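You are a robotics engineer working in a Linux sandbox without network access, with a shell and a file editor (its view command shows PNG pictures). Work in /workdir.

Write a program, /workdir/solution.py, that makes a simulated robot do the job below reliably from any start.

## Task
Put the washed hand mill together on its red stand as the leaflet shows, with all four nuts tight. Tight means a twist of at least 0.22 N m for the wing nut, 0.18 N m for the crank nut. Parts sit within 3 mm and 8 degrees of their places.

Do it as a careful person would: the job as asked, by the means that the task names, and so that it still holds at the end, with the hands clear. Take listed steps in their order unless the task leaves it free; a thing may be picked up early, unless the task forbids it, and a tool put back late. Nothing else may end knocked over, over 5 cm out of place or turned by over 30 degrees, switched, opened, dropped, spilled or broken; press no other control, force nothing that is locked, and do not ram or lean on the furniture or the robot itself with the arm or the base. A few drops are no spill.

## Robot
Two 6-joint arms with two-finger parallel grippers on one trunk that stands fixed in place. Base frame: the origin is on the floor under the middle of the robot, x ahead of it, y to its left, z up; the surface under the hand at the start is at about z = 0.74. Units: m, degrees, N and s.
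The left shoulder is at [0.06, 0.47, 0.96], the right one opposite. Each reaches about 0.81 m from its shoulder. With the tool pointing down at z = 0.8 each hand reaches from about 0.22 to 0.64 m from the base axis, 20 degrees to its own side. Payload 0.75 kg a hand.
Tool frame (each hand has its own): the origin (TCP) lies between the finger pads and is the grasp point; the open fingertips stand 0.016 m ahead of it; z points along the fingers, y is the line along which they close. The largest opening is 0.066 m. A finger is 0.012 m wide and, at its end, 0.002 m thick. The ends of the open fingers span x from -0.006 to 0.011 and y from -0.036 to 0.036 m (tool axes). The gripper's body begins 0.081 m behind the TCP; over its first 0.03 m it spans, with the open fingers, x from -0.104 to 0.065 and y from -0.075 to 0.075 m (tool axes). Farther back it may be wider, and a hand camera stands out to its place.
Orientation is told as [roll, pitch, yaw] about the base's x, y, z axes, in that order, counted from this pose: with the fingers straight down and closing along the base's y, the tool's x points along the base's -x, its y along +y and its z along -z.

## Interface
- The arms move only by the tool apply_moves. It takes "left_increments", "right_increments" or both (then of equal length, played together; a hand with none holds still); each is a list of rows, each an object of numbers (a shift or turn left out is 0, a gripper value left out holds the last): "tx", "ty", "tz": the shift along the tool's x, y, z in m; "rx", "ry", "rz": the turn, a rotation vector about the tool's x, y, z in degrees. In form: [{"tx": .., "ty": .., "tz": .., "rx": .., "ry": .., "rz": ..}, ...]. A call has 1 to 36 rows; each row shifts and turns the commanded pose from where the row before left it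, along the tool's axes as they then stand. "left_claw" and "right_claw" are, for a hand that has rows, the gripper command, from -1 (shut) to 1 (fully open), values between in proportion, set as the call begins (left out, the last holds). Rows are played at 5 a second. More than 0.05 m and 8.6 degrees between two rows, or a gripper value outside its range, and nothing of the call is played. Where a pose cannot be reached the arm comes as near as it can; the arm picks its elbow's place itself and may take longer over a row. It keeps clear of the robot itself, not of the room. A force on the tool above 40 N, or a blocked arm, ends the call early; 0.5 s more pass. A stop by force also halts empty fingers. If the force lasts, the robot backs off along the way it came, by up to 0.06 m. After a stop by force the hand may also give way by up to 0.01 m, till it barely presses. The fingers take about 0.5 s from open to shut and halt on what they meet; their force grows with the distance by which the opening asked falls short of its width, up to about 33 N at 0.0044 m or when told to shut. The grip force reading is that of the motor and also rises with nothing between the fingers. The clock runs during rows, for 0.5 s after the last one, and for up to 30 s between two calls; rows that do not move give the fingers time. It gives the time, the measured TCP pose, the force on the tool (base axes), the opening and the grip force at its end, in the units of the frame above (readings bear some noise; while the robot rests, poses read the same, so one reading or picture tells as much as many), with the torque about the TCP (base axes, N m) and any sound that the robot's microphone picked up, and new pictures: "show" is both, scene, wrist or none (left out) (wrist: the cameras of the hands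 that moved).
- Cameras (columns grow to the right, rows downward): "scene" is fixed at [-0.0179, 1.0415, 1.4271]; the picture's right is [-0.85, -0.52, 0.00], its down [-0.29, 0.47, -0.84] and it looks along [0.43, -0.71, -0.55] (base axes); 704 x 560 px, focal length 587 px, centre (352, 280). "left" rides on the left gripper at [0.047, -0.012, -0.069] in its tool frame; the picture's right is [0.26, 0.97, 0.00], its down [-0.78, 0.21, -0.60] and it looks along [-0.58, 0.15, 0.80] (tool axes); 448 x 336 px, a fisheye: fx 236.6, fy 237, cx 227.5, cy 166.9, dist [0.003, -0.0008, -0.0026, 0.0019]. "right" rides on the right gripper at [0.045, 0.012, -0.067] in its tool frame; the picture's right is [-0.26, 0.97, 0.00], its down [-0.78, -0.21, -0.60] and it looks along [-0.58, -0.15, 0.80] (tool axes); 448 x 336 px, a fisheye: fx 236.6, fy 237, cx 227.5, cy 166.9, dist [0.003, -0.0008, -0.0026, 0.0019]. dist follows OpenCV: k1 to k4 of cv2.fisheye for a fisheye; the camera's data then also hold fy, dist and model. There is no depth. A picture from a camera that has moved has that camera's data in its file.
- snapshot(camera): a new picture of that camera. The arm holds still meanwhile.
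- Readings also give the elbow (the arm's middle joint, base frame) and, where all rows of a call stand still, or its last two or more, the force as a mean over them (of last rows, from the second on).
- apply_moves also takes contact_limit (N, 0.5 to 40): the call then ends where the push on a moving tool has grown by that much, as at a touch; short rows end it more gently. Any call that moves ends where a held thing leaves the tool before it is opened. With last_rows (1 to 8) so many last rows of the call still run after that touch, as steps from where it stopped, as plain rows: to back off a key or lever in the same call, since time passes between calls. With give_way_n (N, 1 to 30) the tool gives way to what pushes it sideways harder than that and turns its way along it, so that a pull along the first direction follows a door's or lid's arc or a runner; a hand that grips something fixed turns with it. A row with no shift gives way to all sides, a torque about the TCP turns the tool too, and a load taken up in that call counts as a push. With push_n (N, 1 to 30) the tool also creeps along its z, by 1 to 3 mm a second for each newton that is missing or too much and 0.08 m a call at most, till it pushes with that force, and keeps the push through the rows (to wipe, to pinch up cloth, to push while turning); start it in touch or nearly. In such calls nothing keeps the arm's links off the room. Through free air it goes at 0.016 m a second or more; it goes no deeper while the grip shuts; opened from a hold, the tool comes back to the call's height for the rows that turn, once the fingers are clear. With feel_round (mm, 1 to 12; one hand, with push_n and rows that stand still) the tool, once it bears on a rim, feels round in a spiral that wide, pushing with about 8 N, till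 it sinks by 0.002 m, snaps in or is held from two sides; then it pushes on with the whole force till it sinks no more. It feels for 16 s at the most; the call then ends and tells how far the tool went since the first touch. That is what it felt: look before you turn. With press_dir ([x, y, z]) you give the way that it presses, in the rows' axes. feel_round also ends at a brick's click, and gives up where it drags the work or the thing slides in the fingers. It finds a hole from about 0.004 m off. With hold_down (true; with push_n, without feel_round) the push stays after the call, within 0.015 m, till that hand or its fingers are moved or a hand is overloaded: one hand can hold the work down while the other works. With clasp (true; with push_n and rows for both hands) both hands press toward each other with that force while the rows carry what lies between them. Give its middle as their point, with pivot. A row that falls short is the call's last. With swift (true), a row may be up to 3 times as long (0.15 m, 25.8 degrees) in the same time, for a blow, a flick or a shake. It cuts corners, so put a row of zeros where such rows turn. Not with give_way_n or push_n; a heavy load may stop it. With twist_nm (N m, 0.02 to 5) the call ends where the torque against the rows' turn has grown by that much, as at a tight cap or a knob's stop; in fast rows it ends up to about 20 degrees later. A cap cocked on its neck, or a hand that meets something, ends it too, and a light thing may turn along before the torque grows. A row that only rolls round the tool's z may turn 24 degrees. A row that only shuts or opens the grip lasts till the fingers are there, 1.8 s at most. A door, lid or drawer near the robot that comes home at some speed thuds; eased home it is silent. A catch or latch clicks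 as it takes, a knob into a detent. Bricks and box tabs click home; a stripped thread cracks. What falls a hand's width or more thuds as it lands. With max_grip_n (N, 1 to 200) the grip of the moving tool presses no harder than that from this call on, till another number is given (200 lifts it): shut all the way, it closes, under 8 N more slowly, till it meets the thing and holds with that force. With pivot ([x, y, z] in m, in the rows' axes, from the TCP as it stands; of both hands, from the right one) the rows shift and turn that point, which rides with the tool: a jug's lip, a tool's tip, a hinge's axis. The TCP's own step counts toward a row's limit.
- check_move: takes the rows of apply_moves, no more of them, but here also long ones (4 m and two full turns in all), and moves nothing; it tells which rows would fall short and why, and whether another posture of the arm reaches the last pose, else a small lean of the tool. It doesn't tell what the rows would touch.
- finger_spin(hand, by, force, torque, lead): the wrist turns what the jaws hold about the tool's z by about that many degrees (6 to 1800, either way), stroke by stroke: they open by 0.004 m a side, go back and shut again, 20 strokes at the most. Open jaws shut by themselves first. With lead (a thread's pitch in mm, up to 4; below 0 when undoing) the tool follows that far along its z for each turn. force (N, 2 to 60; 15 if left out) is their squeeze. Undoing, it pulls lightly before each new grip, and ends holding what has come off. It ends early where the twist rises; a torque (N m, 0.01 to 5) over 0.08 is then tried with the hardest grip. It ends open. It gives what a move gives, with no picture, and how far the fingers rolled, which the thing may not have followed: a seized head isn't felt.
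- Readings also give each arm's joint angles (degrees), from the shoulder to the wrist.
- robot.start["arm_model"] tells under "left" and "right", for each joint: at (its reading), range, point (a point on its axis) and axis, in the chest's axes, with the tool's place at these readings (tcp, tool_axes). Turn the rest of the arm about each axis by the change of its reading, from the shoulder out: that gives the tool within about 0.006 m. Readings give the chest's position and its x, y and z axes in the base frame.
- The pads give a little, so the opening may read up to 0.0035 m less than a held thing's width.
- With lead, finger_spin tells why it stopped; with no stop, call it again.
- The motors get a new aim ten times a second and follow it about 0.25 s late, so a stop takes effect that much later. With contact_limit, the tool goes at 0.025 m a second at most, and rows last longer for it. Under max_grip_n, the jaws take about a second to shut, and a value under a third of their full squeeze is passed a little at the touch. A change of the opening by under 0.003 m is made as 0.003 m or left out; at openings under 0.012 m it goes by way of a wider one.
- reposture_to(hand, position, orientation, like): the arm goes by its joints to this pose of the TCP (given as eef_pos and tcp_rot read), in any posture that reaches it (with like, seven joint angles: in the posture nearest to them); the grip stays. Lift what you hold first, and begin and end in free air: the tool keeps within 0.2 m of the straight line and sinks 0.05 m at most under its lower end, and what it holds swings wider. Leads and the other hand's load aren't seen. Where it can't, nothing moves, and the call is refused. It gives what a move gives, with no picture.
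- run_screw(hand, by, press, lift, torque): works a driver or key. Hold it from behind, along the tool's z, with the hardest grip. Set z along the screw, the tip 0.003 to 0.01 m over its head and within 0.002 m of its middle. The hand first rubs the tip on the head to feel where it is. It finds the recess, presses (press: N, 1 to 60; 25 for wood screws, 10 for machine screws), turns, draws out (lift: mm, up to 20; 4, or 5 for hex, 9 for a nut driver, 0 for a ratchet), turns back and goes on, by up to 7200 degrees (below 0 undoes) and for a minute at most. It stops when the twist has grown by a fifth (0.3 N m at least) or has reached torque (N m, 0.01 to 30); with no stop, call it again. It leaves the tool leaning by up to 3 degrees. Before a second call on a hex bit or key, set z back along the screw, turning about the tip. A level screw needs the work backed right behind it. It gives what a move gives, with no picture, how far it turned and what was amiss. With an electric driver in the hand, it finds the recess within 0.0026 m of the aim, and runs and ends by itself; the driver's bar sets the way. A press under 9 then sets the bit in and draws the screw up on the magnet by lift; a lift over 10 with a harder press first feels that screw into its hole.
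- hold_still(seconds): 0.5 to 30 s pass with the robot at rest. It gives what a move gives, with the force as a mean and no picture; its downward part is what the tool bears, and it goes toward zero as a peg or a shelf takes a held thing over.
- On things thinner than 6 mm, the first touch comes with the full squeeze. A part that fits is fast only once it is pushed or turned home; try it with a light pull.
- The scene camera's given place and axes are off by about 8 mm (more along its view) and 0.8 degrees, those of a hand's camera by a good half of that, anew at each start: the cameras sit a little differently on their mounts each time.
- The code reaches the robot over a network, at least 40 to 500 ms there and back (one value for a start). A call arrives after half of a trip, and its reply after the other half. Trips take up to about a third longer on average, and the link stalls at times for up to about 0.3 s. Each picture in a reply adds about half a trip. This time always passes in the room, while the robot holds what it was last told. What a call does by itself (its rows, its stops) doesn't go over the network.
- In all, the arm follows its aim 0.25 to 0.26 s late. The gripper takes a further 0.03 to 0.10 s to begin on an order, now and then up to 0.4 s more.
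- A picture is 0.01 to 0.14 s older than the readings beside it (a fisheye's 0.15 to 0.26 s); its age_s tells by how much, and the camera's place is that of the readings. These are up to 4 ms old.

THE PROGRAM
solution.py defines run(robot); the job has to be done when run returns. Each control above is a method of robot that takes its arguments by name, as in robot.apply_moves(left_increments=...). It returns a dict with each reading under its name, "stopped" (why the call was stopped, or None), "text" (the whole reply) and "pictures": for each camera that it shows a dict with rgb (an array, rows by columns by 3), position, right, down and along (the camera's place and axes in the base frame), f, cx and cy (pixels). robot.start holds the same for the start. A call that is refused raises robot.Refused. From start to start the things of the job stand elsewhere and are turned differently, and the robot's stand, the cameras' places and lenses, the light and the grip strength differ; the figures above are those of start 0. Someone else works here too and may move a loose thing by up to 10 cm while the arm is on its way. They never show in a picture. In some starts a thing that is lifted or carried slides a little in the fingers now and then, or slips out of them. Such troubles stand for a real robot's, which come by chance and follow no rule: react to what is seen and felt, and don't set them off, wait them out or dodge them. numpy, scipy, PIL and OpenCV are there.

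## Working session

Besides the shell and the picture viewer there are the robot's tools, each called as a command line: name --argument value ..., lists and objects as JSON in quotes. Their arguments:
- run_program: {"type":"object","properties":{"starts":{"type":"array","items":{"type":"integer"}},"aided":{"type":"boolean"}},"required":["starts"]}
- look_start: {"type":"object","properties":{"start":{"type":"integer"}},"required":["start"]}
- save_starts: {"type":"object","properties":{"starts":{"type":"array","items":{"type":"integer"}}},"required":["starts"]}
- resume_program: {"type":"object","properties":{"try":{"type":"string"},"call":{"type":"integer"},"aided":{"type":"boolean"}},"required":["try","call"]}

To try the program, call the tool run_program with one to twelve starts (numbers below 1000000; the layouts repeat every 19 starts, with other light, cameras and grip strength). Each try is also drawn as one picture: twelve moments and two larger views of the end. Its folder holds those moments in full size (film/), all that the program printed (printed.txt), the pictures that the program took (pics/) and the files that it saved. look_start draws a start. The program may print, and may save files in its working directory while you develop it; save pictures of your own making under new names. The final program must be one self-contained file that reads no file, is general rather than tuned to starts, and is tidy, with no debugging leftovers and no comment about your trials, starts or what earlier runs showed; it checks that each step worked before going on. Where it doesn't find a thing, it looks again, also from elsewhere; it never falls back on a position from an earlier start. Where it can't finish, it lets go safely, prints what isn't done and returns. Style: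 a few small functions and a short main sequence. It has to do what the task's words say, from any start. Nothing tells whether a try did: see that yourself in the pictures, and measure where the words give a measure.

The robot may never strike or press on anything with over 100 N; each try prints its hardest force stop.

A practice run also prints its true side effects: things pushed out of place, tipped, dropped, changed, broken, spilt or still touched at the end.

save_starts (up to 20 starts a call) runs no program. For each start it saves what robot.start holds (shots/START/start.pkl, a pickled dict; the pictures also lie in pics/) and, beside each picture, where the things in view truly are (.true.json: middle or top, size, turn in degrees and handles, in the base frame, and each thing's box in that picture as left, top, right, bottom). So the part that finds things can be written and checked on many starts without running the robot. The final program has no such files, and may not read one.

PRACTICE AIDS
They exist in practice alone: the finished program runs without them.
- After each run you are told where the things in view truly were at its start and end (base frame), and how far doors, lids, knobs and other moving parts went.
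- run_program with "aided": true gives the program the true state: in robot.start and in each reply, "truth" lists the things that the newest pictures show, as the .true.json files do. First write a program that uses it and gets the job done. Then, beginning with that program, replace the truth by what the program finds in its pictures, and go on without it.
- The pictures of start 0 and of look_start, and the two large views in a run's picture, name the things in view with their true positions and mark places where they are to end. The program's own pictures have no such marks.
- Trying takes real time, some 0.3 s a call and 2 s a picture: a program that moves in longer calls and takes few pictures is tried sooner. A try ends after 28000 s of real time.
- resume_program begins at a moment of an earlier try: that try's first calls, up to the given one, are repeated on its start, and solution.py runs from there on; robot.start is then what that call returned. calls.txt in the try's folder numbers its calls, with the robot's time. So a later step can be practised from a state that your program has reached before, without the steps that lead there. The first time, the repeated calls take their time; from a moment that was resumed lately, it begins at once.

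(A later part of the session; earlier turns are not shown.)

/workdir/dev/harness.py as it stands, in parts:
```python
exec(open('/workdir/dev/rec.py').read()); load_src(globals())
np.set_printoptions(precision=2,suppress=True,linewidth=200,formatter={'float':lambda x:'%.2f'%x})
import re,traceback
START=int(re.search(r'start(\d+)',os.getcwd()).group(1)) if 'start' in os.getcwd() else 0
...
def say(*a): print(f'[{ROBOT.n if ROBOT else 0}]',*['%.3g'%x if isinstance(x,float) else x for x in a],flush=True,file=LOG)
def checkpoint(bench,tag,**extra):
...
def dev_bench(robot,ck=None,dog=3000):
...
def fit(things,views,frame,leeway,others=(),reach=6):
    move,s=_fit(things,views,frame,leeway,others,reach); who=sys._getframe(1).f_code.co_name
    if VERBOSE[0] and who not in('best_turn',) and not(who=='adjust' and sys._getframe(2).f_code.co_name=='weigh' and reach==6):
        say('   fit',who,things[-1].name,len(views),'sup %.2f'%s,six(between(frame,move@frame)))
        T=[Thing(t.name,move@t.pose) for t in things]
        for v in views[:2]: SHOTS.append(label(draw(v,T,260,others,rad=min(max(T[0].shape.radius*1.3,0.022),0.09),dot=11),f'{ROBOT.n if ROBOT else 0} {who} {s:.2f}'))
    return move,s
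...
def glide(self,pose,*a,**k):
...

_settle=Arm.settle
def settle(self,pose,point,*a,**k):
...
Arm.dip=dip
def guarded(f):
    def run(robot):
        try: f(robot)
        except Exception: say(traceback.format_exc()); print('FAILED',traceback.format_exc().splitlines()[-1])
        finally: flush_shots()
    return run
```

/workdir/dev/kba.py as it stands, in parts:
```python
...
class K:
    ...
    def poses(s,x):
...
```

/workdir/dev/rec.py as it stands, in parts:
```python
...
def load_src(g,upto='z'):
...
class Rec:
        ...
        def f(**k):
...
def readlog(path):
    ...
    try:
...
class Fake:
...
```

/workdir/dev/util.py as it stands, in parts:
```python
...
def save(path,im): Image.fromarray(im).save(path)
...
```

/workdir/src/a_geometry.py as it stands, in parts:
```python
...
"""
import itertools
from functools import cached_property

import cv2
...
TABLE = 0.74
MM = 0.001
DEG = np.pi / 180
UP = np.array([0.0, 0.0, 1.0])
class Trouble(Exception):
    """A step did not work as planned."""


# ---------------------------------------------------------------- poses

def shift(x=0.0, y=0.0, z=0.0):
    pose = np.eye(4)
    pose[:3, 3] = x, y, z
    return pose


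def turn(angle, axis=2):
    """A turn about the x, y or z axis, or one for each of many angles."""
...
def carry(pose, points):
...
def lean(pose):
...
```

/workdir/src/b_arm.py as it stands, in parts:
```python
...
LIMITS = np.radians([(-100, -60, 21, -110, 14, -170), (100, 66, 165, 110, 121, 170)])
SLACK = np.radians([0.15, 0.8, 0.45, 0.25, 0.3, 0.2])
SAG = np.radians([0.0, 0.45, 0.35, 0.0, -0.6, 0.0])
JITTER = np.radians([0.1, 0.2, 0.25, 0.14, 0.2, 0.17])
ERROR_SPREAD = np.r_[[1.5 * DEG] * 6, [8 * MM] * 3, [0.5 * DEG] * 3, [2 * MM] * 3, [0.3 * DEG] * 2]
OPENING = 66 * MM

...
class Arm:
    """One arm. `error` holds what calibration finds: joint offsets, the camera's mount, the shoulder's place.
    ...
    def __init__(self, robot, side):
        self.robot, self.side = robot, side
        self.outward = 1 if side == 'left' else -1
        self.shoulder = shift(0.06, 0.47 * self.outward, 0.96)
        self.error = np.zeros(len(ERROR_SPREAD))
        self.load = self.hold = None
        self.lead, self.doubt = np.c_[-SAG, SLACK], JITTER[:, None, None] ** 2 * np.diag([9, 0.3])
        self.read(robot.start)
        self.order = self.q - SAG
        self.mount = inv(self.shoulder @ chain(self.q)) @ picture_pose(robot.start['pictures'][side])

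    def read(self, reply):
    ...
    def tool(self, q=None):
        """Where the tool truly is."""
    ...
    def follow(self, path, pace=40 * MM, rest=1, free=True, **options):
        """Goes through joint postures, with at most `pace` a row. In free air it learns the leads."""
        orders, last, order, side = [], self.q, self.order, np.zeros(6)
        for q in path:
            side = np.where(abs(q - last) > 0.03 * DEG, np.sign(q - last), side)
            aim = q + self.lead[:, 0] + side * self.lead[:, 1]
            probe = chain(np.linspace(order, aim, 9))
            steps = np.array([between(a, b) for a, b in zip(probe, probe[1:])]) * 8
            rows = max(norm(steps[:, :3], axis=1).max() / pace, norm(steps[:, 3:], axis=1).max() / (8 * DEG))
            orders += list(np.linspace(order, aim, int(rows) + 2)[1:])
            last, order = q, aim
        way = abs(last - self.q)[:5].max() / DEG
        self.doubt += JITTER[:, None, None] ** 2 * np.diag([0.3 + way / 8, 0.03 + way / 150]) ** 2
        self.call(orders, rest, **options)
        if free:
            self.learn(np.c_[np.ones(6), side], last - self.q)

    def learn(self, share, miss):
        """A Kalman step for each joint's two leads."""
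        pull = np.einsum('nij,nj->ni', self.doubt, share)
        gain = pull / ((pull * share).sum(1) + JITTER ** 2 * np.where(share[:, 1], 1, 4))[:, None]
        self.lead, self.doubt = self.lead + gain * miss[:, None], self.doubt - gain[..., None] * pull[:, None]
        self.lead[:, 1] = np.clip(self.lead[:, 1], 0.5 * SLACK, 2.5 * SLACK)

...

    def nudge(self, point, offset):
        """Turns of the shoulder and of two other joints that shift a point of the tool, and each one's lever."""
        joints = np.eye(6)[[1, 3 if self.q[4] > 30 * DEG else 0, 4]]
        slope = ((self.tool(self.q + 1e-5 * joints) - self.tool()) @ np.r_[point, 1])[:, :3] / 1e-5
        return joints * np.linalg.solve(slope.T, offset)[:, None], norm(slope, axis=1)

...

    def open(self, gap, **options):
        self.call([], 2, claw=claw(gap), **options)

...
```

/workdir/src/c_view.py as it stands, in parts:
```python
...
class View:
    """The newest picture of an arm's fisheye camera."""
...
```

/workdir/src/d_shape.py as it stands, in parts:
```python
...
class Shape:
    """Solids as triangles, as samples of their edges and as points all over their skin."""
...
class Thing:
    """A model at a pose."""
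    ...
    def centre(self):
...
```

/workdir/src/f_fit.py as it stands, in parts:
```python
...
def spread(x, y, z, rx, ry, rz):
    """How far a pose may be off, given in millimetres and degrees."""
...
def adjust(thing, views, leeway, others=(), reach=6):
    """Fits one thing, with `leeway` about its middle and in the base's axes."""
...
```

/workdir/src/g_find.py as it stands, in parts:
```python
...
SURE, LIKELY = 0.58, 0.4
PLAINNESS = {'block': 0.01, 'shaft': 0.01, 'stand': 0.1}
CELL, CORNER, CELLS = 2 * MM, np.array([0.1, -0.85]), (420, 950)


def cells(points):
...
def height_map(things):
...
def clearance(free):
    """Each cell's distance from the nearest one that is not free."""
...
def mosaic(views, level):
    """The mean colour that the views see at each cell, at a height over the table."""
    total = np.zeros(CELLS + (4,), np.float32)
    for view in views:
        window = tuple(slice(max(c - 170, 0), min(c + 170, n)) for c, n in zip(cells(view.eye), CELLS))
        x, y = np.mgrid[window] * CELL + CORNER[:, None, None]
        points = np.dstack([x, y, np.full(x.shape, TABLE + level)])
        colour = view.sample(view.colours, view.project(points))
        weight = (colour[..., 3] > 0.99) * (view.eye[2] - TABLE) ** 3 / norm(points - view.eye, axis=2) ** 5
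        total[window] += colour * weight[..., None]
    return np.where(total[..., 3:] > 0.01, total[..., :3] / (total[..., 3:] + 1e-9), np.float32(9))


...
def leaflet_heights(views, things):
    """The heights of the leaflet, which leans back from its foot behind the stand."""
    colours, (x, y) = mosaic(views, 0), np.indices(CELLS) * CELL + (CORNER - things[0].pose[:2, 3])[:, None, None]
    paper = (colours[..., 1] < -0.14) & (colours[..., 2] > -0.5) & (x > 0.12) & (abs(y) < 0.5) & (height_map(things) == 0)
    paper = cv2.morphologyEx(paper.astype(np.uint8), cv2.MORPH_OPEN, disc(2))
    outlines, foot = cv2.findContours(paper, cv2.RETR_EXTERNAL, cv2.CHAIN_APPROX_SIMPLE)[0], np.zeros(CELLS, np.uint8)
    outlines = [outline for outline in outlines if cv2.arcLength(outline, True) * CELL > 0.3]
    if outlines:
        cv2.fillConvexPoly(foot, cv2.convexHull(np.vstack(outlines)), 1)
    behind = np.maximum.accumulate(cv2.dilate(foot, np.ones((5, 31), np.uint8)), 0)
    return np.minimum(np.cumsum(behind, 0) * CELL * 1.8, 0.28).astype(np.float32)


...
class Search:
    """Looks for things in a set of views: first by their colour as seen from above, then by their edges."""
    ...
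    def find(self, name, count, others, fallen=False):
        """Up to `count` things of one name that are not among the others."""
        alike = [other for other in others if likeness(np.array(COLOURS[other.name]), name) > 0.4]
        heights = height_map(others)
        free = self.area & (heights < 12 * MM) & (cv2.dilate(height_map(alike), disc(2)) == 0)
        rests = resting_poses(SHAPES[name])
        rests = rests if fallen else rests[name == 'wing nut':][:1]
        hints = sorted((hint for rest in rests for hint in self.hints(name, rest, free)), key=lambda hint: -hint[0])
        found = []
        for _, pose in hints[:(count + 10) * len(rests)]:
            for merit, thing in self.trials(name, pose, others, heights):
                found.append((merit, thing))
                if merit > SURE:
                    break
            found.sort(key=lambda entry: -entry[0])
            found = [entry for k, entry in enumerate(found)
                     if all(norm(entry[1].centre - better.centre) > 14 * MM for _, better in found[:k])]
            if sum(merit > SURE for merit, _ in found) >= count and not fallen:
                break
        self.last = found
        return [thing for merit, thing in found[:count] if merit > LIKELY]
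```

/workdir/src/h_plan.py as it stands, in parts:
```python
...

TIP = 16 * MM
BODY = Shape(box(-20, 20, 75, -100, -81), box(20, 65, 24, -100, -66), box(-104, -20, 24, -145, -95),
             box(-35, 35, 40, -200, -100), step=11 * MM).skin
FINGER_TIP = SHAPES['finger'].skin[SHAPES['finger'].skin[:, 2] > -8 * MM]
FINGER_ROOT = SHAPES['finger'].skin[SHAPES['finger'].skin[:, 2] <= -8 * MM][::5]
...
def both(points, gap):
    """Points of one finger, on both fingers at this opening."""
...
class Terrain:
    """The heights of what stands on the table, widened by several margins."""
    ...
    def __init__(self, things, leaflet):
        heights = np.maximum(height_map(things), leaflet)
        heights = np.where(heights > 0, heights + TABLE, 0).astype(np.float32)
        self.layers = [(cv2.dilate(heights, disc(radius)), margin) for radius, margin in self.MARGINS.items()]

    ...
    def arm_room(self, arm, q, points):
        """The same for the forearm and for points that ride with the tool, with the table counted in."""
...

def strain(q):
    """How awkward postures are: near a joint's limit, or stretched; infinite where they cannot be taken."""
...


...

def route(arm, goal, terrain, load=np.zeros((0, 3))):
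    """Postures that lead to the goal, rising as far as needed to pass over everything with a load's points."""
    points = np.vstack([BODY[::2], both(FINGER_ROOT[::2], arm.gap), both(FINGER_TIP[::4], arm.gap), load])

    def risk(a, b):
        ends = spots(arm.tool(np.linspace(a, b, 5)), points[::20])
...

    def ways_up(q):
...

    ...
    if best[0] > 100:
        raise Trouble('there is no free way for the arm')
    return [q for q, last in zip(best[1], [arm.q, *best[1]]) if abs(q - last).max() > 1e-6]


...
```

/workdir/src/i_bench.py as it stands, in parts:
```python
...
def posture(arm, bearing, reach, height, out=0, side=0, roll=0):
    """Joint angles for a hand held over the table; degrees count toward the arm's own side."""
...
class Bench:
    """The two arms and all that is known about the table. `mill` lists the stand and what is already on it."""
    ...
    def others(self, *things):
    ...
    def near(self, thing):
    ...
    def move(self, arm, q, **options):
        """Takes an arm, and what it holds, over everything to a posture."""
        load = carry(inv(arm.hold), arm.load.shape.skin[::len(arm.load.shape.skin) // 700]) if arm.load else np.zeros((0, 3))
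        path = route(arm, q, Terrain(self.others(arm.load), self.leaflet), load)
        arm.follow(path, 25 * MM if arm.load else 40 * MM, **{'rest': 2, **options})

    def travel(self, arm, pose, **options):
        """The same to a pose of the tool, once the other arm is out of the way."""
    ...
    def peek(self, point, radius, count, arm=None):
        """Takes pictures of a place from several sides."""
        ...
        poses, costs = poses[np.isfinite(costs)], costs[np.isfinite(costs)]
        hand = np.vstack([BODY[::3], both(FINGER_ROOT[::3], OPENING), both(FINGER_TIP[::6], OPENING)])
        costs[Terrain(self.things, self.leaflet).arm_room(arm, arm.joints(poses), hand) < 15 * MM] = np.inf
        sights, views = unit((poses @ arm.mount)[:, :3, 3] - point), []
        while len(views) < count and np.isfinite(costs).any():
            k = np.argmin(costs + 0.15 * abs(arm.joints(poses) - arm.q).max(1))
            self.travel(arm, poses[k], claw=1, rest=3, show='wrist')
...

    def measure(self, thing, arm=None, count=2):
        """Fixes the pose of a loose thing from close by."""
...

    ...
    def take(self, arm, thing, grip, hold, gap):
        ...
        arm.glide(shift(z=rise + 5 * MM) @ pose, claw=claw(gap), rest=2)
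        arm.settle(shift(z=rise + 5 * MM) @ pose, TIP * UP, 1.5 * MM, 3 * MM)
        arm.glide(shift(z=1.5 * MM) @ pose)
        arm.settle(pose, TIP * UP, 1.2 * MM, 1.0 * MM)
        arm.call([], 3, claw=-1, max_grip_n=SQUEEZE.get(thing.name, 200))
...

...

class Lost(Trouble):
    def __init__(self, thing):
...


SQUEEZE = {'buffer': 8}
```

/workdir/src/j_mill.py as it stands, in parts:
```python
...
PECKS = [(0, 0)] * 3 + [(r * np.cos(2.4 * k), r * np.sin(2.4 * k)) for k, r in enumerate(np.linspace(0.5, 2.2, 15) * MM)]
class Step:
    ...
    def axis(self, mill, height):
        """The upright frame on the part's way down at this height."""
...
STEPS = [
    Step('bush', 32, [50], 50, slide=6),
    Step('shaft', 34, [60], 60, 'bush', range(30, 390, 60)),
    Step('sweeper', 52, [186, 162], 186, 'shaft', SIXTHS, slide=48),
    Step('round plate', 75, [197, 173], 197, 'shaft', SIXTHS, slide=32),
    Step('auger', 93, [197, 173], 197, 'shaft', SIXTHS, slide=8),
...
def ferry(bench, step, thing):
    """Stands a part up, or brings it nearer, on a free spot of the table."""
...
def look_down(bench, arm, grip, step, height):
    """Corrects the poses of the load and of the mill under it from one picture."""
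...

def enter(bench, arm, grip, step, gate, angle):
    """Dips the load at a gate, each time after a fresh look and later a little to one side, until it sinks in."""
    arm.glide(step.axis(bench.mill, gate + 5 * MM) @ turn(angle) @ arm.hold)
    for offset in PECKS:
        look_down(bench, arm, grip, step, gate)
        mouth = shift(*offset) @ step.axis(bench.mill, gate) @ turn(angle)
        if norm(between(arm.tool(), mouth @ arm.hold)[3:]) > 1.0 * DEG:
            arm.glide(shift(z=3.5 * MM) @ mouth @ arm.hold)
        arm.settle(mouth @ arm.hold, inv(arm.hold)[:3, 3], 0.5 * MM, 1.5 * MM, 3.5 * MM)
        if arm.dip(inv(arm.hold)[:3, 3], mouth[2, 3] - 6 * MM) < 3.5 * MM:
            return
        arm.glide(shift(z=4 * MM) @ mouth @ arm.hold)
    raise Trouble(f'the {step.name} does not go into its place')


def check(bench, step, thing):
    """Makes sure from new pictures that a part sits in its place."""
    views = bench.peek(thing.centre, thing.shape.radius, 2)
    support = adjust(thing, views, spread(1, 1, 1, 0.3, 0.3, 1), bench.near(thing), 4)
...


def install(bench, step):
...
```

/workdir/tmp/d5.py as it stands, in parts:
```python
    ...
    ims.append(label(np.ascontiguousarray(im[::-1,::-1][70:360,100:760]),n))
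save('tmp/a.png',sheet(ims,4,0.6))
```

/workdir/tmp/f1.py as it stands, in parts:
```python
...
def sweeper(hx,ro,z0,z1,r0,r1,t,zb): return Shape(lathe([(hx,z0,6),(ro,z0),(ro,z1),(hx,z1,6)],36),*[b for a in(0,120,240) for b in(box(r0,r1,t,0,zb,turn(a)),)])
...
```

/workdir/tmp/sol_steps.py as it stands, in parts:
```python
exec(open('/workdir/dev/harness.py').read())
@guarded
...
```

```bash
cd /workdir; cat > tmp/j3.py <<'E'
exec(open('/workdir/dev/rec.py').read()); load_src(globals())
np.set_printoptions(precision=2,suppress=True,linewidth=200)
D=pickle.load(open('runs/014_start0/noise.pkl','rb')); im=np.full((600,1560,3),255,np.uint8)
for r,(k,R) in enumerate(list(D.items())[:2]):
  for k2,col in ((k,(0,0,200)),)+((('1+4',(200,0,0)),) if r==0 else ()):
    R=D[k2]/DEG
    for j in range(6):
        x=R[:,0,j]-R[:,1,j]; y=R[:,2,j]-R[:,1,j]; s=120/(np.ptp(x)/2+1e-9); x0=(x.max()+x.min())/2 if k2==k else x0s[j]
        if k2==k:
            if j==0: x0s=[0]*6; ss=[0]*6
            x0s[j]=x0; ss[j]=s; cv2.line(im,(260*j,300*r+150),(260*j+255,300*r+150),(180,180,180)); cv2.putText(im,'j%d n%s %.1f..%.1f'%(j,k,x.min(),x.max()),(260*j+5,300*r+15),0,0.5,(0,0,0))
        for a,b in zip(x,y): cv2.circle(im,(int(260*j+130+(a-x0)*ss[j]),int(300*r+150-b*ss[j])),2,col,-1)
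save('tmp/a.png',im)
C=pickle.load(open('runs/014_start0/checks.pkl','rb')); print(C[0][2][:300]); b=Bench(Fake(pickle.load(open('shots/0/start.pkl','rb'))))
rows=[]
for side,q,t in C:
    a=b.arms[side=='left']; T=a.tool(q); W=T@shift(z=-HAND); F=W@turn(-q[5])@turn(-q[4],1); P=np.array([carry(F,(0,0,-z)) for z in np.arange(0,0.3,0.02)]); B=carry(T,BODY)
    rows.append(('body' in t,W[0,3],W[1,3],W[2,3],norm(P[:,:2],axis=1).min(),norm(B[:,:2],axis=1).min()))
R=np.array(rows); print(R[:,0].sum()); R=R[np.argsort(R[:,4])]; k=np.flatnonzero(R[:,0]).max(); j=np.flatnonzero(R[:,0]==0).min(); print(j,k); np.set_printoptions(precision=3); print(R[max(j-3,0):k+2][:40])
E
python3 tmp/j3.py
```

```text
every row is in reach
5.0
0 126
[[ 0.     0.115  0.082  1.073  0.106  0.106]
 [ 0.     0.12  -0.036  1.013  0.115  0.088]
 [ 0.     0.13  -0.048  0.988  0.122  0.107]
 [ 0.     0.139  0.048  1.037  0.13   0.108]
 [ 0.     0.147  0.051  1.006  0.136  0.127]
 [ 0.     0.161  0.104  1.041  0.141  0.168]
 [ 0.     0.159 -0.085  1.021  0.142  0.143]
 [ 0.     0.169 -0.097  1.048  0.148  0.149]
 [ 0.     0.168 -0.093  0.981  0.148  0.161]
 [ 0.     0.176  0.044  1.013  0.162  0.145]
 [ 1.     0.172  0.023  0.973  0.163  0.13 ]
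 [ 0.     0.159  0.047  1.024  0.166  0.131]
 [ 0.     0.177 -0.022  1.033  0.167  0.136]
 [ 0.     0.184 -0.047  1.014  0.168  0.144]
 [ 0.     0.183 -0.033  1.025  0.17   0.153]
 [ 0.     0.177 -0.005  1.068  0.171  0.141]
 [ 0.     0.183 -0.019  0.983  0.173  0.151]
 [ 0.     0.2   -0.086  0.986  0.173  0.177]
 [ 1.     0.185 -0.015  0.959  0.176  0.141]
 [ 0.     0.195  0.032  1.088  0.18   0.164]
 [ 0.     0.12   0.135  1.032  0.18   0.133]
 [ 1.     0.12   0.137  0.97   0.182  0.152]
 [ 0.     0.184  0.016  1.069  0.182  0.139]
 [ 0.     0.199  0.038  1.036  0.182  0.166]
 [ 0.     0.18  -0.035  1.074  0.183  0.155]
 [ 0.     0.173 -0.068  1.067  0.186  0.159]
 [ 0.     0.202 -0.029  1.003  0.186  0.157]
 [ 0.     0.223  0.092  1.044  0.188  0.192]
 [ 0.     0.183 -0.045  1.035  0.189  0.148]
 [ 0.     0.218 -0.072  1.074  0.19   0.152]
 [ 0.     0.199 -0.002  1.095  0.19   0.16 ]
 [ 0.     0.22   0.073  1.123  0.191  0.183]
 [ 0.     0.137 -0.134  1.052  0.191  0.16 ]
 [ 0.     0.132 -0.138  1.071  0.192  0.144]
 [ 0.     0.204  0.011  1.077  0.192  0.157]
 [ 1.     0.185 -0.057  0.953  0.193  0.157]
 [ 0.     0.219  0.051  1.016  0.194  0.19 ]
 [ 0.     0.224  0.07   0.955  0.194  0.2  ]
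 [ 0.     0.207  0.004  1.124  0.196  0.171]
 [ 0.     0.218 -0.038  0.958  0.197  0.182]]
```

View /workdir/tmp/a.png

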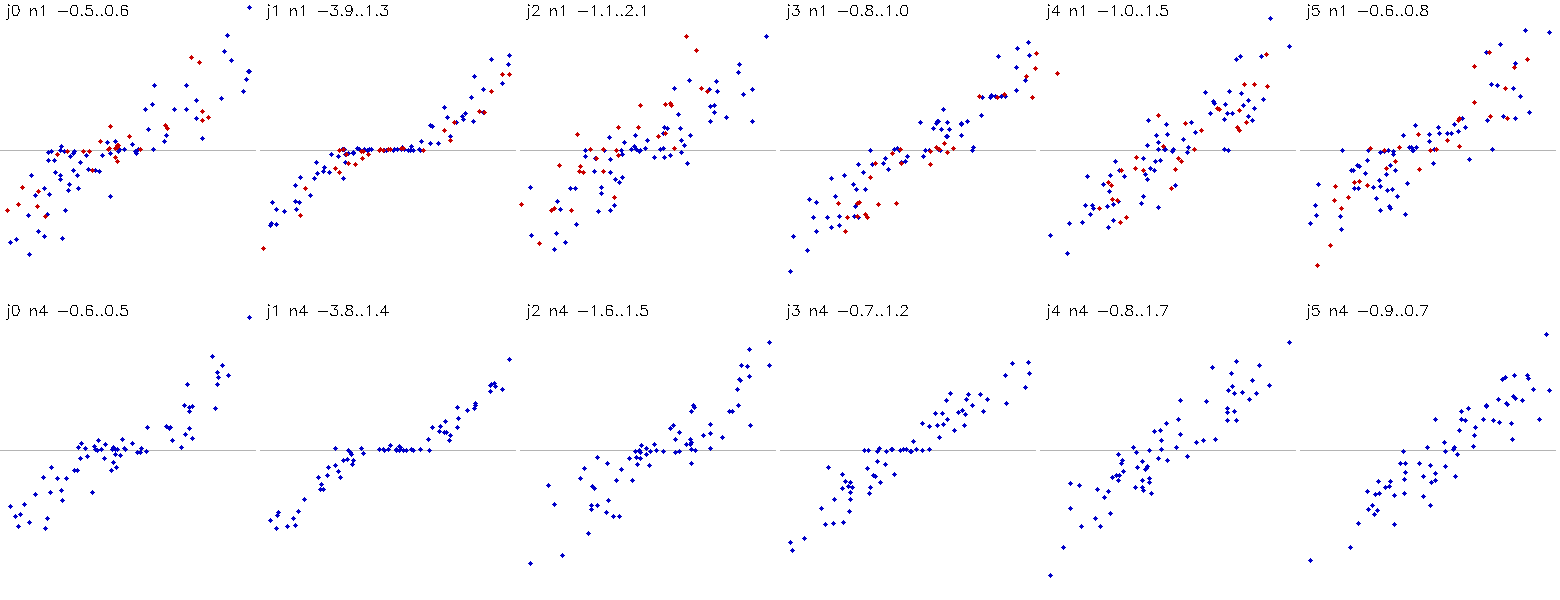

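```bash
cd /workdir
python3 - <<'E'
p='src/b_arm.py'; s=open(p).read()
s=s.replace("SLACK = np.radians([0.15, 0.8, 0.45, 0.25, 0.3, 0.2])","SLACK = np.radians([0.1, 0.8, 0.35, 0.17, 0.08, 0.08])")
s=s.replace("SAG = np.radians([0.0, 0.45, 0.35, 0.0, -0.6, 0.0])","SAG = np.radians([0.0, 0.45, 0.35, 0.0, -0.6, 0.0])")
s=s.replace("np.where(share[:, 1], 1, 4))","np.where(share[:, 1], 1, 2))")
s=s.replace("np.diag([9, 0.3])","np.diag([9, 0.1])").replace("np.diag([0.3 + way / 8, 0.03 + way / 150])","np.diag([0.25 + way / 8, 0.02 + way / 200])")
a=s.index("    def nudge("); b=s.index("    def open(")
s=s[:a]+'''    def settle(self, pose, level, upright, tries=5):
        """Goes to a pose until the fingertips are within these distances of their place."""
        for _ in range(tries):
            miss = carry(self.tool(), TIP * UP) - carry(pose, TIP * UP)
            if norm(miss[:2]) < level and abs(miss[2]) < upright:
                return
            self.glide(pose)

'''+s[b:]
s=s.replace("OPENING = 66 * MM","OPENING, TIP = 66 * MM, 16 * MM")
open(p,'w').write(s)
p='src/h_plan.py'; s=open(p).read()
s=s.replace("TIP = 16 * MM\n","")
s=s.replace('''        heights = np.maximum(height_map(things), leaflet)
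''','''        heights = np.maximum(height_map(things), leaflet)
        heights[(X < 0.155) & (abs(Y) < 0.2)] = TRUNK_TOP - TABLE
''').replace("BODY = Shape(","TRUNK_TOP = 0.97\nBODY = Shape(")
open(p,'w').write(s)
p='src/g_find.py'; s=open(p).read()
s=s.replace("np.array([0.1, -0.85]), (420, 950)\n","np.array([0.1, -0.85]), (420, 950)\nX, Y = np.indices(CELLS) * CELL + CORNER[:, None, None]\n")
s=s.replace('''        x, y = np.mgrid[window] * CELL + CORNER[:, None, None]
        points = np.dstack([x, y, np.full(x.shape, TABLE + level)])''','''        points = np.dstack([X[window], Y[window], np.full(X[window].shape, TABLE + level)])''')
s=s.replace("colours, (x, y) = mosaic(views, 0), np.indices(CELLS) * CELL + (CORNER - things[0].pose[:2, 3])[:, None, None]","colours, x, y = mosaic(views, 0), X - things[0].pose[0, 3], Y - things[0].pose[1, 3]")
s=s.replace("        rests = rests if fallen else rests[name == 'wing nut':][:1]\n","        rests = rests[:len(rests) - (name in REVERSIBLE)] if fallen else rests[name == 'wing nut':][:1]\n")
s=s.replace("PLAINNESS =","REVERSIBLE = ('spacer', 'buffer', 'auger', 'guard')\nPLAINNESS =")
open(p,'w').write(s)
p='src/i_bench.py'; s=open(p).read()
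s=s.replace("@ pose, TIP * UP, 1.5 * MM, 3 * MM)","@ pose, 1.5 * MM, 3 * MM)").replace("arm.settle(pose, TIP * UP, 1.2 * MM, 1.0 * MM)","arm.settle(pose, 1.4 * MM, 1.1 * MM)")
s=s.replace('''    def measure(''','''    def survey(self):
        """Takes pictures of the whole table."""
        views = []
        for arm, bearings in zip(self.arms, ((8, -10, -27, -44, -61), (35, 12, -11, -34, -57))):
            for stop in ([(a, 0.33, 0.97, -12, 0, 0) for a in bearings] + [(a, 0.53, 0.98, 12, 0, 155) for a in bearings[::-1]]
                         + [(a - 12, 0.42, 0.98, 8, 15, 80) for a in bearings[:3]]
                         + [(bearings[3], 0.5, 0.98, 20, 10, 60), (bearings[4] + 8, 0.5, 0.98, 20, -10, -60)]
                         + [(a + 8, 0.38, 1.02, 0, -18, -90) for a in bearings[3:0:-1]]):
                with suppress(Blocked):
                    self.travel(arm, arm.tool(posture(arm, *stop)), claw=1, rest=3, show='wrist')
                    views.append(View(arm))
        return views

    def find_again(self, thing):
        """Looks for a loose thing round its last place, then all over the table."""
        spot = np.r_[thing.centre[:2], TABLE]
        for look, reach in ((lambda: self.peek(spot, 0.08, 4), 0.15), (self.survey, 2)):
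            area = (X > 0.22) & (X < 0.8) & (clearance(self.leaflet == 0) > 16 * MM) & (np.hypot(X - spot[0], Y - spot[1]) < reach)
            for found in Search(look(), area).find(thing.name, 1, self.others(thing), fallen=True):
                thing.pose = found.pose
                return
        raise Trouble(f'the {thing.name} is nowhere to be seen')

    def measure(''')
open(p,'w').write(s)
p='src/h_plan.py'; s=open(p).read()
s=s.replace("raise Trouble('there is no free way for the arm')","raise Blocked('there is no free way for the arm')")
open(p,'w').write(s)
p='src/a_geometry.py'; s=open(p).read()
s=s.replace("import itertools\n","import itertools\nfrom contextlib import suppress\n")
s=s.replace('''    """A step did not work as planned."""
''','''    """A step did not work as planned."""


class Blocked(Trouble):
    """A move was not begun because something is in its way."""


class Lost(Trouble):
    def __init__(self, thing):
        super().__init__(f'the {thing.name} is not where it was')
        self.thing = thing
''')
open(p,'w').write(s)
p='src/i_bench.py'; s=open(p).read()
a=s.index("class Lost("); b=s.index("SQUEEZE = ")
s=s[:a]+s[b:]
open(p,'w').write(s)
p='src/j_mill.py'; s=open(p).read()
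a=s.index("def enter("); b=s.index("def check(")
s=s[:a]+'''def enter(bench, arm, grip, step, gate, angle):
    """Dips the load at a gate, each time after a fresh look and later a little to one side, until it sinks in."""
    def lower(depth, offset=(0, 0)):
        arm.glide(shift(*offset) @ step.axis(bench.mill, gate - depth) @ turn(angle) @ arm.hold, 2.5 * MM, free=depth < 0)
        return step.axis(bench.mill, gate)[2, 3] - (arm.tool() @ inv(arm.hold))[2, 3]

    for offset in PECKS:
        lower(-5 * MM)
        look_down(bench, arm, grip, step, gate)
        lower(-2.5 * MM, offset)
        depth = lower(4.5 * MM, offset)
        say('   peck', depth / MM, arm.reply[arm.side + '_force'])
        if depth > 3.5 * MM or depth > 1.2 * MM and lower(7 * MM) > 3.5 * MM:
            return
    raise Trouble(f'the {step.name} does not go into its place')


'''+s[b:]
open(p,'w').write(s)
p='dev/harness.py'; s=open(p).read()
a=s.index("_settle=Arm.settle"); b=s.index("def guarded")
s=s[:a]+s[b:]
s=s.replace("not in('best_turn',) and","not in('best_turn',) and not any(f.function=='find' for f in inspect.stack(0)[:6]) and").replace("import re,traceback","import re,traceback,inspect")
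open(p,'w').write(s)
E
cat > solution.py <<'E'
exec(open('/workdir/dev/harness.py').read())
@guarded
def run(robot):
    b=dev_bench(robot,dog=2500)
    st=b.mill[0]; V=b.peek(st.centre,0.08,3); adjust(st,V,spread(2,2,0.3,0.02,0.02,1),b.near(st))
    for k,step in enumerate(STEPS[:13]):
        for _ in range(3):
            try: install(b,step); break
            except Lost as e: say('LOST',e); b.find_again(e.thing); say('found',e.thing.pose[:3,3],lean(e.thing.pose)/DEG)
        checkpoint(b,step.name,k=k+1)
E
cat > dev/brief.sh <<'E'
#!/bin/bash
grep -v "^\[[0-9]*\]    \(fit\|glide\)\|^ \|^$\|checkpoint" $1/say.txt | cut -c1-${2:-130}
E
chmod +x dev/brief.sh; OMP_NUM_THREADS=1 timeout 300 python3 dev/mock.py 0 | tail -3; tail -3 tmp/say.txt
```

```text
FAILED Trouble: the bush is nowhere to be seen
calls 49 pics 45 rows 537
    raise Trouble(f'the {thing.name} is nowhere to be seen')
Trouble: the bush is nowhere to be seen
```

run_program --starts '[0,3]'

```text
start 0: the program ran to its end; ended at 405 s after 181 calls; force stops 0; side effects: none; picture: runs/015_start0/film.png
truly, at the start (base frame, m): flanged bush middle [0.313, -0.075, 0.754], turned -81.0 degrees; mill shaft middle [0.59, 0.077, 0.825], turned -90.0 degrees; meal sweeper middle [0.415, -0.16, 0.751], turned 9.0 degrees; round grinding plate middle [0.388, 0.375, 0.749], turned 65.0 degrees; feed auger middle [0.398, 0.078, 0.76], turned -66.0 degrees; guard ring middle [0.409, 0.538, 0.76], turned 42.0 degrees; three-eared grinding plate middle [0.588, 0.525, 0.749], turned 0.0 degrees; brass spacer middle [0.509, 0.406, 0.753], turned -47.0 degrees; rubber buffer middle [0.574, -0.127, 0.744], turned -158.0 degrees; brass spacer middle [0.393, -0.083, 0.753], turned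 -90.0 degrees; rubber buffer middle [0.53, -0.007, 0.744], turned -175.0 degrees; brass spacer middle [0.38, -0.243, 0.753], turned -43.0 degrees; rubber buffer middle [0.374, 0.008, 0.744], turned 26.0 degrees; mill hopper middle [0.645, 0.721, 0.775], turned -168.0 degrees; mill crank middle [0.681, -0.118, 0.77], turned -20.0 degrees; wing nut middle [0.525, 0.084, 0.749], turned -155.0 degrees
truly, at the end (base frame, m): flanged bush middle [0.5, 0.26, 0.786], turned -44.0 degrees; mill shaft middle [0.5, 0.259, 0.855], turned -89.0 degrees; round grinding plate middle [0.5, 0.259, 0.825], turned -32.0 degrees; feed auger middle [0.5, 0.259, 0.854], turned -29.0 degrees; guard ring middle [0.503, 0.26, 0.804], turned -89.0 degrees; three-eared grinding plate middle [0.588, 0.525, 0.749], turned 0.0 degrees; brass spacer middle [0.509, 0.406, 0.753], turned -47.0 degrees; rubber buffer middle [0.574, -0.127, 0.744], turned -158.0 degrees; brass spacer middle [0.393, -0.083, 0.753], turned -90.0 degrees; rubber buffer middle [0.53, -0.007, 0.744], turned -175.0 degrees; brass spacer middle [0.38, -0.243, 0.753], turned -43.0 degrees; rubber buffer middle [0.374, 0.008, 0.744], turned 26.0 degrees; mill hopper middle [0.645, 0.721, 0.775], turned -168.0 degrees; mill crank middle [0.681, -0.118, 0.77], turned -20.0 degrees; wing nut middle [0.525, 0.084, 0.749], turned -155.0 degrees; wing nut middle [0.592, 0.372, 0.749], turned -110.0 degrees
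FAILED <run_path>.Blocked: there is no free way for the arm

start 3: the program ran to its end; ended at 53 s after 18 calls; force stops 0; side effects: none; picture: runs/015_start3/film.png
truly, at the start (base frame, m): flanged bush middle [0.286, -0.011, 0.754], turned 163.0 degrees; mill shaft middle [0.54, 0.177, 0.825], turned -90.0 degrees; meal sweeper middle [0.597, 0.252, 0.751], turned -175.0 degrees; round grinding plate middle [0.348, 0.624, 0.749], turned 66.0 degrees; feed auger middle [0.6, 0.376, 0.76], turned 155.0 degrees; guard ring middle [0.386, 0.816, 0.76], turned 146.0 degrees; three-eared grinding plate middle [0.539, 0.627, 0.749], turned -16.0 degrees; brass spacer middle [0.288, 0.164, 0.753], turned 20.0 degrees; rubber buffer middle [0.49, 0.028, 0.744], turned -73.0 degrees; brass spacer middle [0.354, -0.029, 0.753], turned 120.0 degrees; rubber buffer middle [0.306, 0.03, 0.744], turned -72.0 degrees; brass spacer middle [0.471, 0.21, 0.753], turned -161.0 degrees; rubber buffer middle [0.609, -0.071, 0.744], turned -106.0 degrees; mill hopper middle [0.549, 0.823, 0.775], turned -178.0 degrees; mill crank middle [0.511, -0.1, 0.77], turned -163.0 degrees; wing nut middle [0.291, 0.429, 0.749], turned 115.0 degrees
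truly, at the end (base frame, m): flanged bush middle [0.178, 0.062, 0.137], turned 143.0 degrees; mill shaft middle [0.54, 0.177, 0.825], turned -90.0 degrees; meal sweeper middle [0.597, 0.252, 0.751], turned -175.0 degrees; round grinding plate middle [0.348, 0.624, 0.749], turned 66.0 degrees; feed auger middle [0.6, 0.376, 0.76], turned 155.0 degrees; guard ring middle [0.386, 0.816, 0.76], turned 146.0 degrees; three-eared grinding plate middle [0.539, 0.627, 0.749], turned -16.0 degrees; brass spacer middle [0.288, 0.164, 0.753], turned 20.0 degrees; rubber buffer middle [0.49, 0.028, 0.744], turned -73.0 degrees; brass spacer middle [0.354, -0.029, 0.753], turned 120.0 degrees; rubber buffer middle [0.306, 0.03, 0.744], turned -72.0 degrees; brass spacer middle [0.471, 0.21, 0.753], turned -161.0 degrees; rubber buffer middle [0.609, -0.071, 0.744], turned -106.0 degrees; mill hopper middle [0.549, 0.823, 0.775], turned -178.0 degrees; mill crank middle [0.511, -0.1, 0.77], turned -163.0 degrees; wing nut middle [0.291, 0.429, 0.749], turned 115.0 degrees
FAILED <run_path>.Trouble: the right arm was stopped (stopped in row 6 (right hand): the held thing left the tool; the commanded pose is now the measured one)
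```

```bash
cd /workdir; dev/brief.sh runs/015_start0; echo; grep -v "^ \|^$" runs/015_start3/say.txt | tail -14 | cut -c1-130; ls runs/015_start0 runs/015_start3
```

```text
[8] plan bush left 0.51 8 0.052
[28]    peck 5.13 [-0.2, 0.1, 0.7]
[33] placed [-0.45 -0.18 -0.12 -0.19 -0.05 -0.03]
[35] plan shaft left 1.07 24 0.034
[55]    peck 5.42 [-0.1, 0.5, -1.5]
[60] placed [0.48 0.10 0.07 -0.07 -0.03 -1.99]
[63] ferry sweeper right 3.69 0.115 0 0 [0.32 -0.07] 0.05
[84] plan sweeper left 2.39 24 0.05
[102]    peck 4.29 [1.0, -0.2, 1.0]
[106]    peck 5.8 [0.1, 0.1, -0.4]
[111] placed [0.12 0.08 0.82 -0.19 0.01 0.04]
[113] plan round plate left 1.36 24 0.0492
[129]    peck 5.61 [-0.1, -0.1, -2.8]
[133]    peck 4.45 [-0.3, 0.6, -2.4]
[138] placed [0.87 -0.39 0.84 -0.08 0.02 -0.43]
[140] plan auger left 0.000482 0 0.052
[154]    peck 2.77 [3.8, -0.9, -0.2]
[159]    peck 3.32 [0.1, -0.2, 1.4]
[165] placed [-0.09 -0.57 1.07 -0.20 -0.19 1.33]
[167] plan guard left 1.92 16 0.022
[181] Traceback (most recent call last):
<run_path>.Blocked: there is no free way for the arm

[5]    fit adjust stand 3 sup 0.70 [-0.40 0.09 0.68 -0.02 0.02 0.14]
[8]    fit adjust bush 2 sup 0.64 [-0.02 -0.03 0.02 0.07 1.16 -0.33]
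[8] ferry bush right 3.31 30.4 36.5 12 [0.30 0.09] 0.052
[10]    fit take bush 1 sup 0.68 [-0.21 0.61 -0.00 -0.01 0.00 -0.28]
[11]    glide [0.09 2.17 -5.39] miss [-0.69 0.11 1.40] 0.2deg
[12]    glide [0.69 -0.11 -23.96] miss [0.00 0.53 2.60] 0.2deg
[13]    glide [-0.00 -0.53 -4.10] miss [-0.75 -0.24 -0.56] 0.2deg
[15]    fit see_load bush 1 sup 0.66 [-0.94 0.62 -0.10 -0.01 0.32 0.81]
[16]    glide [0.00 0.00 30.00] miss [0.79 0.22 -0.37] 0.1deg
[17]    fit see_load bush 1 sup 0.66 [-0.09 0.12 0.07 -0.05 0.78 -0.14]
[18] Traceback (most recent call last):
<run_path>.Trouble: the right arm was stopped (stopped in row 6 (right hand): the held thing left the tool; the commanded pose is 
runs/015_start0:
calls.txt
ck_111.pkl
ck_138.pkl
ck_165.pkl
ck_33.pkl
ck_60.pkl
film
film.png
log.pkl
pics
printed.txt
say.txt
shots0.png
shots1.png
shots2.png
shots3.png
solution.py

runs/015_start3:
calls.txt
film
film.png
log.pkl
pics
printed.txt
say.txt
shots0.png
solution.py
```

```bash
cd /workdir
grep -v "^ \|^$" runs/015_start0/say.txt | tail -14 | cut -c1-130; python3 - <<'E'
exec(open('/workdir/dev/rec.py').read()); load_src(globals())
L=readlog('runs/015_start3/log.pkl')
for n,k,r in L[13:]: print(r['time'],r['right_finger_gap'],r['right_grip_force'],r['right_force'],r['right_eef_pos'],r['right_tcp_rot'],len(k.get('right_increments',[])))
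print([l for l in L[-1][2]['text'].split('\n') if 'sound' in l or 'heard' in l or 'stopped' in l]); print([k for k in L[-1][2] if not k.startswith(('left','right'))])
E
```

```text
[167]    fit adjust guard 2 sup 0.78 [-0.01 -0.00 -0.00 -0.00 0.00 0.09]
[167] plan guard left 1.92 16 0.022
[169]    fit take guard 1 sup 0.74 [0.19 0.30 0.04 0.05 0.03 0.35]
[170]    glide [-0.52 1.49 -8.42] miss [-2.11 -0.43 -0.80] 0.6deg
[171]    glide [2.11 0.43 0.80] miss [0.74 0.98 0.64] 0.3deg
[172]    glide [-0.74 -0.98 -15.38] miss [1.07 -0.14 -0.21] 0.3deg
[173]    glide [-1.07 0.14 -1.29] miss [-0.16 -0.06 -1.07] 0.2deg
[175]    fit see_load guard 1 sup 0.77 [-0.16 0.48 0.21 0.33 0.20 -1.35]
[176]    glide [0.00 0.00 30.00] miss [0.04 -0.61 -0.89] 0.3deg
[177]    fit see_load guard 1 sup 0.76 [-0.14 0.01 0.28 -0.02 -0.08 -0.39]
[179]    glide [-1.82 -2.68 -149.79] miss [-0.55 0.85 -0.45] 0.4deg
[181]    glide [0.00 0.00 147.00] miss [-1.42 1.76 2.54] 0.3deg
[181] Traceback (most recent call last):
<run_path>.Blocked: there is no free way for the arm
45.6 0.052 0.0 [0.0, -0.5, 1.3] [0.2828, -0.024, 0.7669] [18.4, -23.8, 58.8] 2
47.0 0.0319 32.4 [0.1, -1.1, 2.4] [0.2831, -0.023, 0.767] [18.2, -24.1, 58.8] 3
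47.8 0.0319 31.8 [0.5, -0.5, 1.8] [0.2831, -0.023, 0.767] [18.2, -24.1, 58.8] 1
50.8 0.0319 32.4 [-0.2, 0.9, -3.3] [0.2841, -0.0227, 0.7967] [18.0, -24.0, 58.8] 12
51.6 0.0319 32.2 [0.1, -0.1, -3.1] [0.2841, -0.0226, 0.7967] [18.0, -24.0, 58.8] 1
53.4 0.0 22.4 [-1.0, -1.6, 0.9] [0.293, 0.0182, 0.8191] [31.9, -6.0, 17.0] 22
['heard: thud', 'stopped in row 6 (right hand): the held thing left the tool; the commanded pose is now the measured one']
['stopped', 'text', 'time', 'chest position', 'chest axes', 'heard', 'stopped in row 6 (right hand)', 'pictures']
```

View /workdir/runs/015_start3/shots0.png

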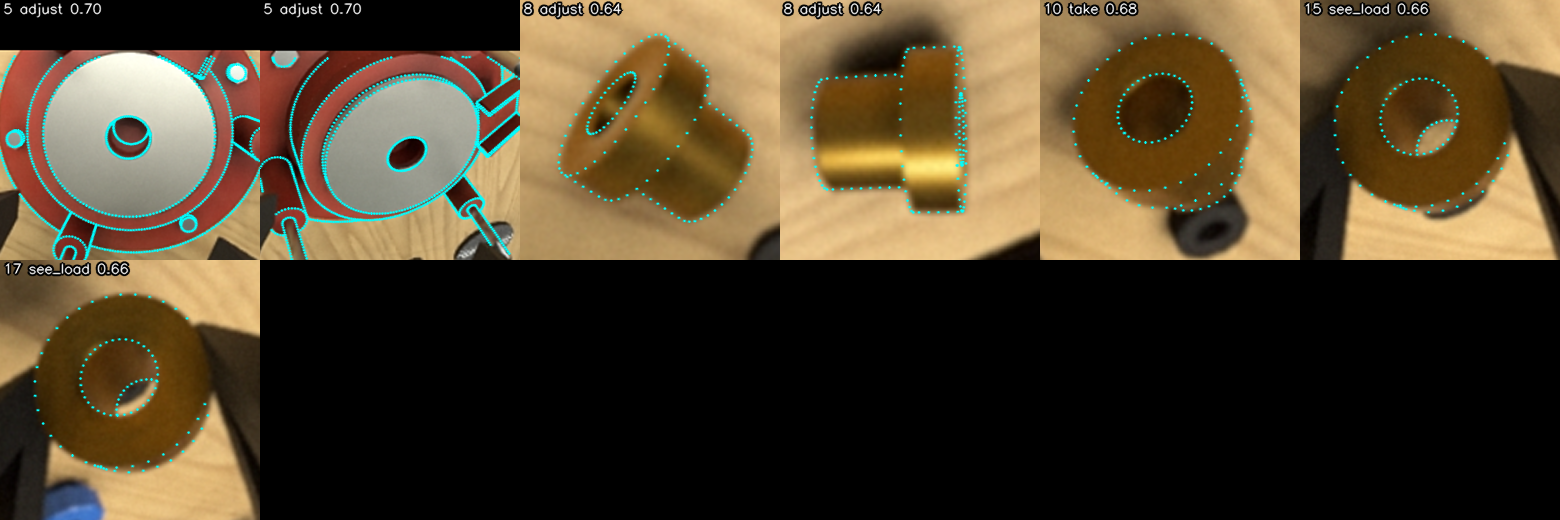

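```bash
cd /workdir; grep -A16 Traceback runs/015_start0/say.txt | grep File | cut -c1-100; cat > dev/state.py <<'E'
exec(open('/workdir/dev/rec.py').read()); load_src(globals())
np.set_printoptions(precision=1,suppress=True,linewidth=200)
def state(run,ck,call=None):
    L=readlog(run+'/log.pkl'); st=pickle.load(open(f'{run}/ck_{ck}.pkl','rb')); n=int(run.rsplit('start',1)[1])
    b=Bench(Fake(pickle.load(open(f'/workdir/shots/{n%19}/start.pkl','rb')) if len(L[0][2]['pictures'])<2 else L[0][2])); b.things=[Thing(*t) for t in st['things']]; b.mill=[b.things[i] for i in st['mill']]; b.leaflet=st['leaflet']; b.ground=st['ground']
    for a,d in zip(b.arms,st['arms']): a.__dict__.update(d); a.load=None; a.read(L[call if call else -1][2])
    return b,L
E
python3 - <<'E'
exec(open('/workdir/dev/state.py').read())
b,L=state('runs/015_start0',165); g=[t for t in b.things if t.name=='guard'][0]; g.pose=b.mill[0].pose@shift(z=0.044); a=b.arms[1]
T=Terrain(b.things,b.leaflet); pts=np.vstack([BODY[::2], both(FINGER_ROOT[::2], a.gap), both(FINGER_TIP[::4], a.gap)])
print(a.q/DEG,a.tool()[:3,3]*1000,T.arm_room(a,a.q[None],pts)*1000)
def mv(arm,q,**k):
    print(q/DEG,arm.tool(q)[:3,3]*1000,T.arm_room(arm,q[None],pts)*1000); print(np.array(route(arm,q,T))/DEG); arm.q=q
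b.move=mv; View=lambda a:0
b.peek(g.centre,g.shape.radius,2)
E
```

```text
  File "<string>", line 43, in run
  File "solution.py", line 8, in run
  File "/workdir/src/j_mill.py", line 176, in install
  File "/workdir/src/j_mill.py", line 151, in check
  File "/workdir/src/i_bench.py", line 57, in peek
  File "/workdir/src/i_bench.py", line 41, in travel
  File "/workdir/src/i_bench.py", line 33, in move
[-31.2  11.3  90.2  17.   74.4 102.6] [452.5 301.2 991. ] [25.]
[-24.5  26.5  76.4  -2.3  73.7  72.4] [502.6 263.6 935.7] [0.]Traceback (most recent call last):
  File "<stdin>", line 8, in <module>
  File "/workdir/src/i_bench.py", line 57, in peek
    self.travel(arm, poses[k], claw=1, rest=3, show='wrist')
    ~~~~~~~~~~~^^^^^^^^^^^^^^^^^^^^^^^^^^^^^^^^^^^^^^^^^^^^^
  File "/workdir/src/i_bench.py", line 41, in travel
    self.move(arm, arm.joints(pose), **options)
    ~~~~~~~~~^^^^^^^^^^^^^^^^^^^^^^^^^^^^^^^^^^
  File "<stdin>", line 6, in mv
  File "/workdir/src/h_plan.py", line 85, in route
    raise Blocked('there is no free way for the arm')
Blocked: there is no free way for the arm
```

```bash
cd /workdir; python3 - <<'E'
p='src/h_plan.py'; s=open(p).read()
s=s.replace('''def route(arm, goal, terrain, load=np.zeros((0, 3))):
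    """Postures that lead to the goal, rising as far as needed to pass over everything with a load's points."""
    points = np.vstack([BODY[::2], both(FINGER_ROOT[::2], arm.gap), both(FINGER_TIP[::4], arm.gap), load])

''','''def hand_points(*gaps):
    return np.vstack([BODY[::2], *(both(np.vstack([FINGER_ROOT[::3], FINGER_TIP[::10]]), gap) for gap in gaps)])


def route(arm, goal, terrain, points):
    """Postures that lead to the goal, rising as far as needed for points that ride with the tool to clear everything."""
''')
s=s.replace("def strain(q):","def strain(q):")
open(p,'w').write(s)
p='src/i_bench.py'; s=open(p).read()
s=s.replace('''        load = carry(inv(arm.hold), arm.load.shape.skin[::len(arm.load.shape.skin) // 700]) if arm.load else np.zeros((0, 3))
        path = route(arm, q, Terrain(self.others(arm.load), self.leaflet), load)
''','''        if arm.load:
            skin = arm.load.shape.skin
            points = np.vstack([hand_points(arm.gap), carry(inv(arm.hold), skin[::len(skin) // 700])])
        else:
            points = hand_points(arm.gap, OPENING)
        path = route(arm, q, Terrain(self.others(arm.load), self.leaflet), points)
''')
s=s.replace('''        hand = np.vstack([BODY[::3], both(FINGER_ROOT[::3], OPENING), both(FINGER_TIP[::6], OPENING)])
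''','''        hand = hand_points(0, OPENING / 2, OPENING)[::2]
''')
s=s.replace('''            self.travel(arm, poses[k], claw=1, rest=3, show='wrist')
            views.append(View(arm))
            costs = costs + 4 * np.clip(1 - norm(sights - sights[k], axis=1) / 0.7, 0, 1)
''','''            with suppress(Blocked):
                self.travel(arm, poses[k], claw=1, rest=3, show='wrist')
                views.append(View(arm))
            costs = costs + 4 * np.clip(1 - norm(sights - sights[k], axis=1) / 0.7, 0, 1)
''').replace('''        while len(views) < count and np.isfinite(costs).any():
''','''        for _ in range(count + 3):
            if len(views) == count or not np.isfinite(costs).any():
                break
''')
open(p,'w').write(s)
E
cat > solution.py <<'E'
exec(open('/workdir/dev/harness.py').read())
@guarded
def run(robot):
    b=dev_bench(robot,'/workdir/runs/015_start0/ck_165.pkl',dog=2500)
    for k,step in list(enumerate(STEPS[:13]))[b.extra['k']:]:
        for _ in range(3):
            try: install(b,step); break
            except Lost as e: say('LOST',e); b.find_again(e.thing); say('found',e.thing.pose[:3,3],lean(e.thing.pose)/DEG)
        checkpoint(b,step.name,k=k+1)
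    for th in [t for t in b.things if t.name=='wing nut']:
        b.measure(th); ferry(b,STEPS[13],th); b.measure(th); say('stood',lean(th.pose)/DEG); checkpoint(b,'stood',k=13)
E
```

```text
(no output)
```

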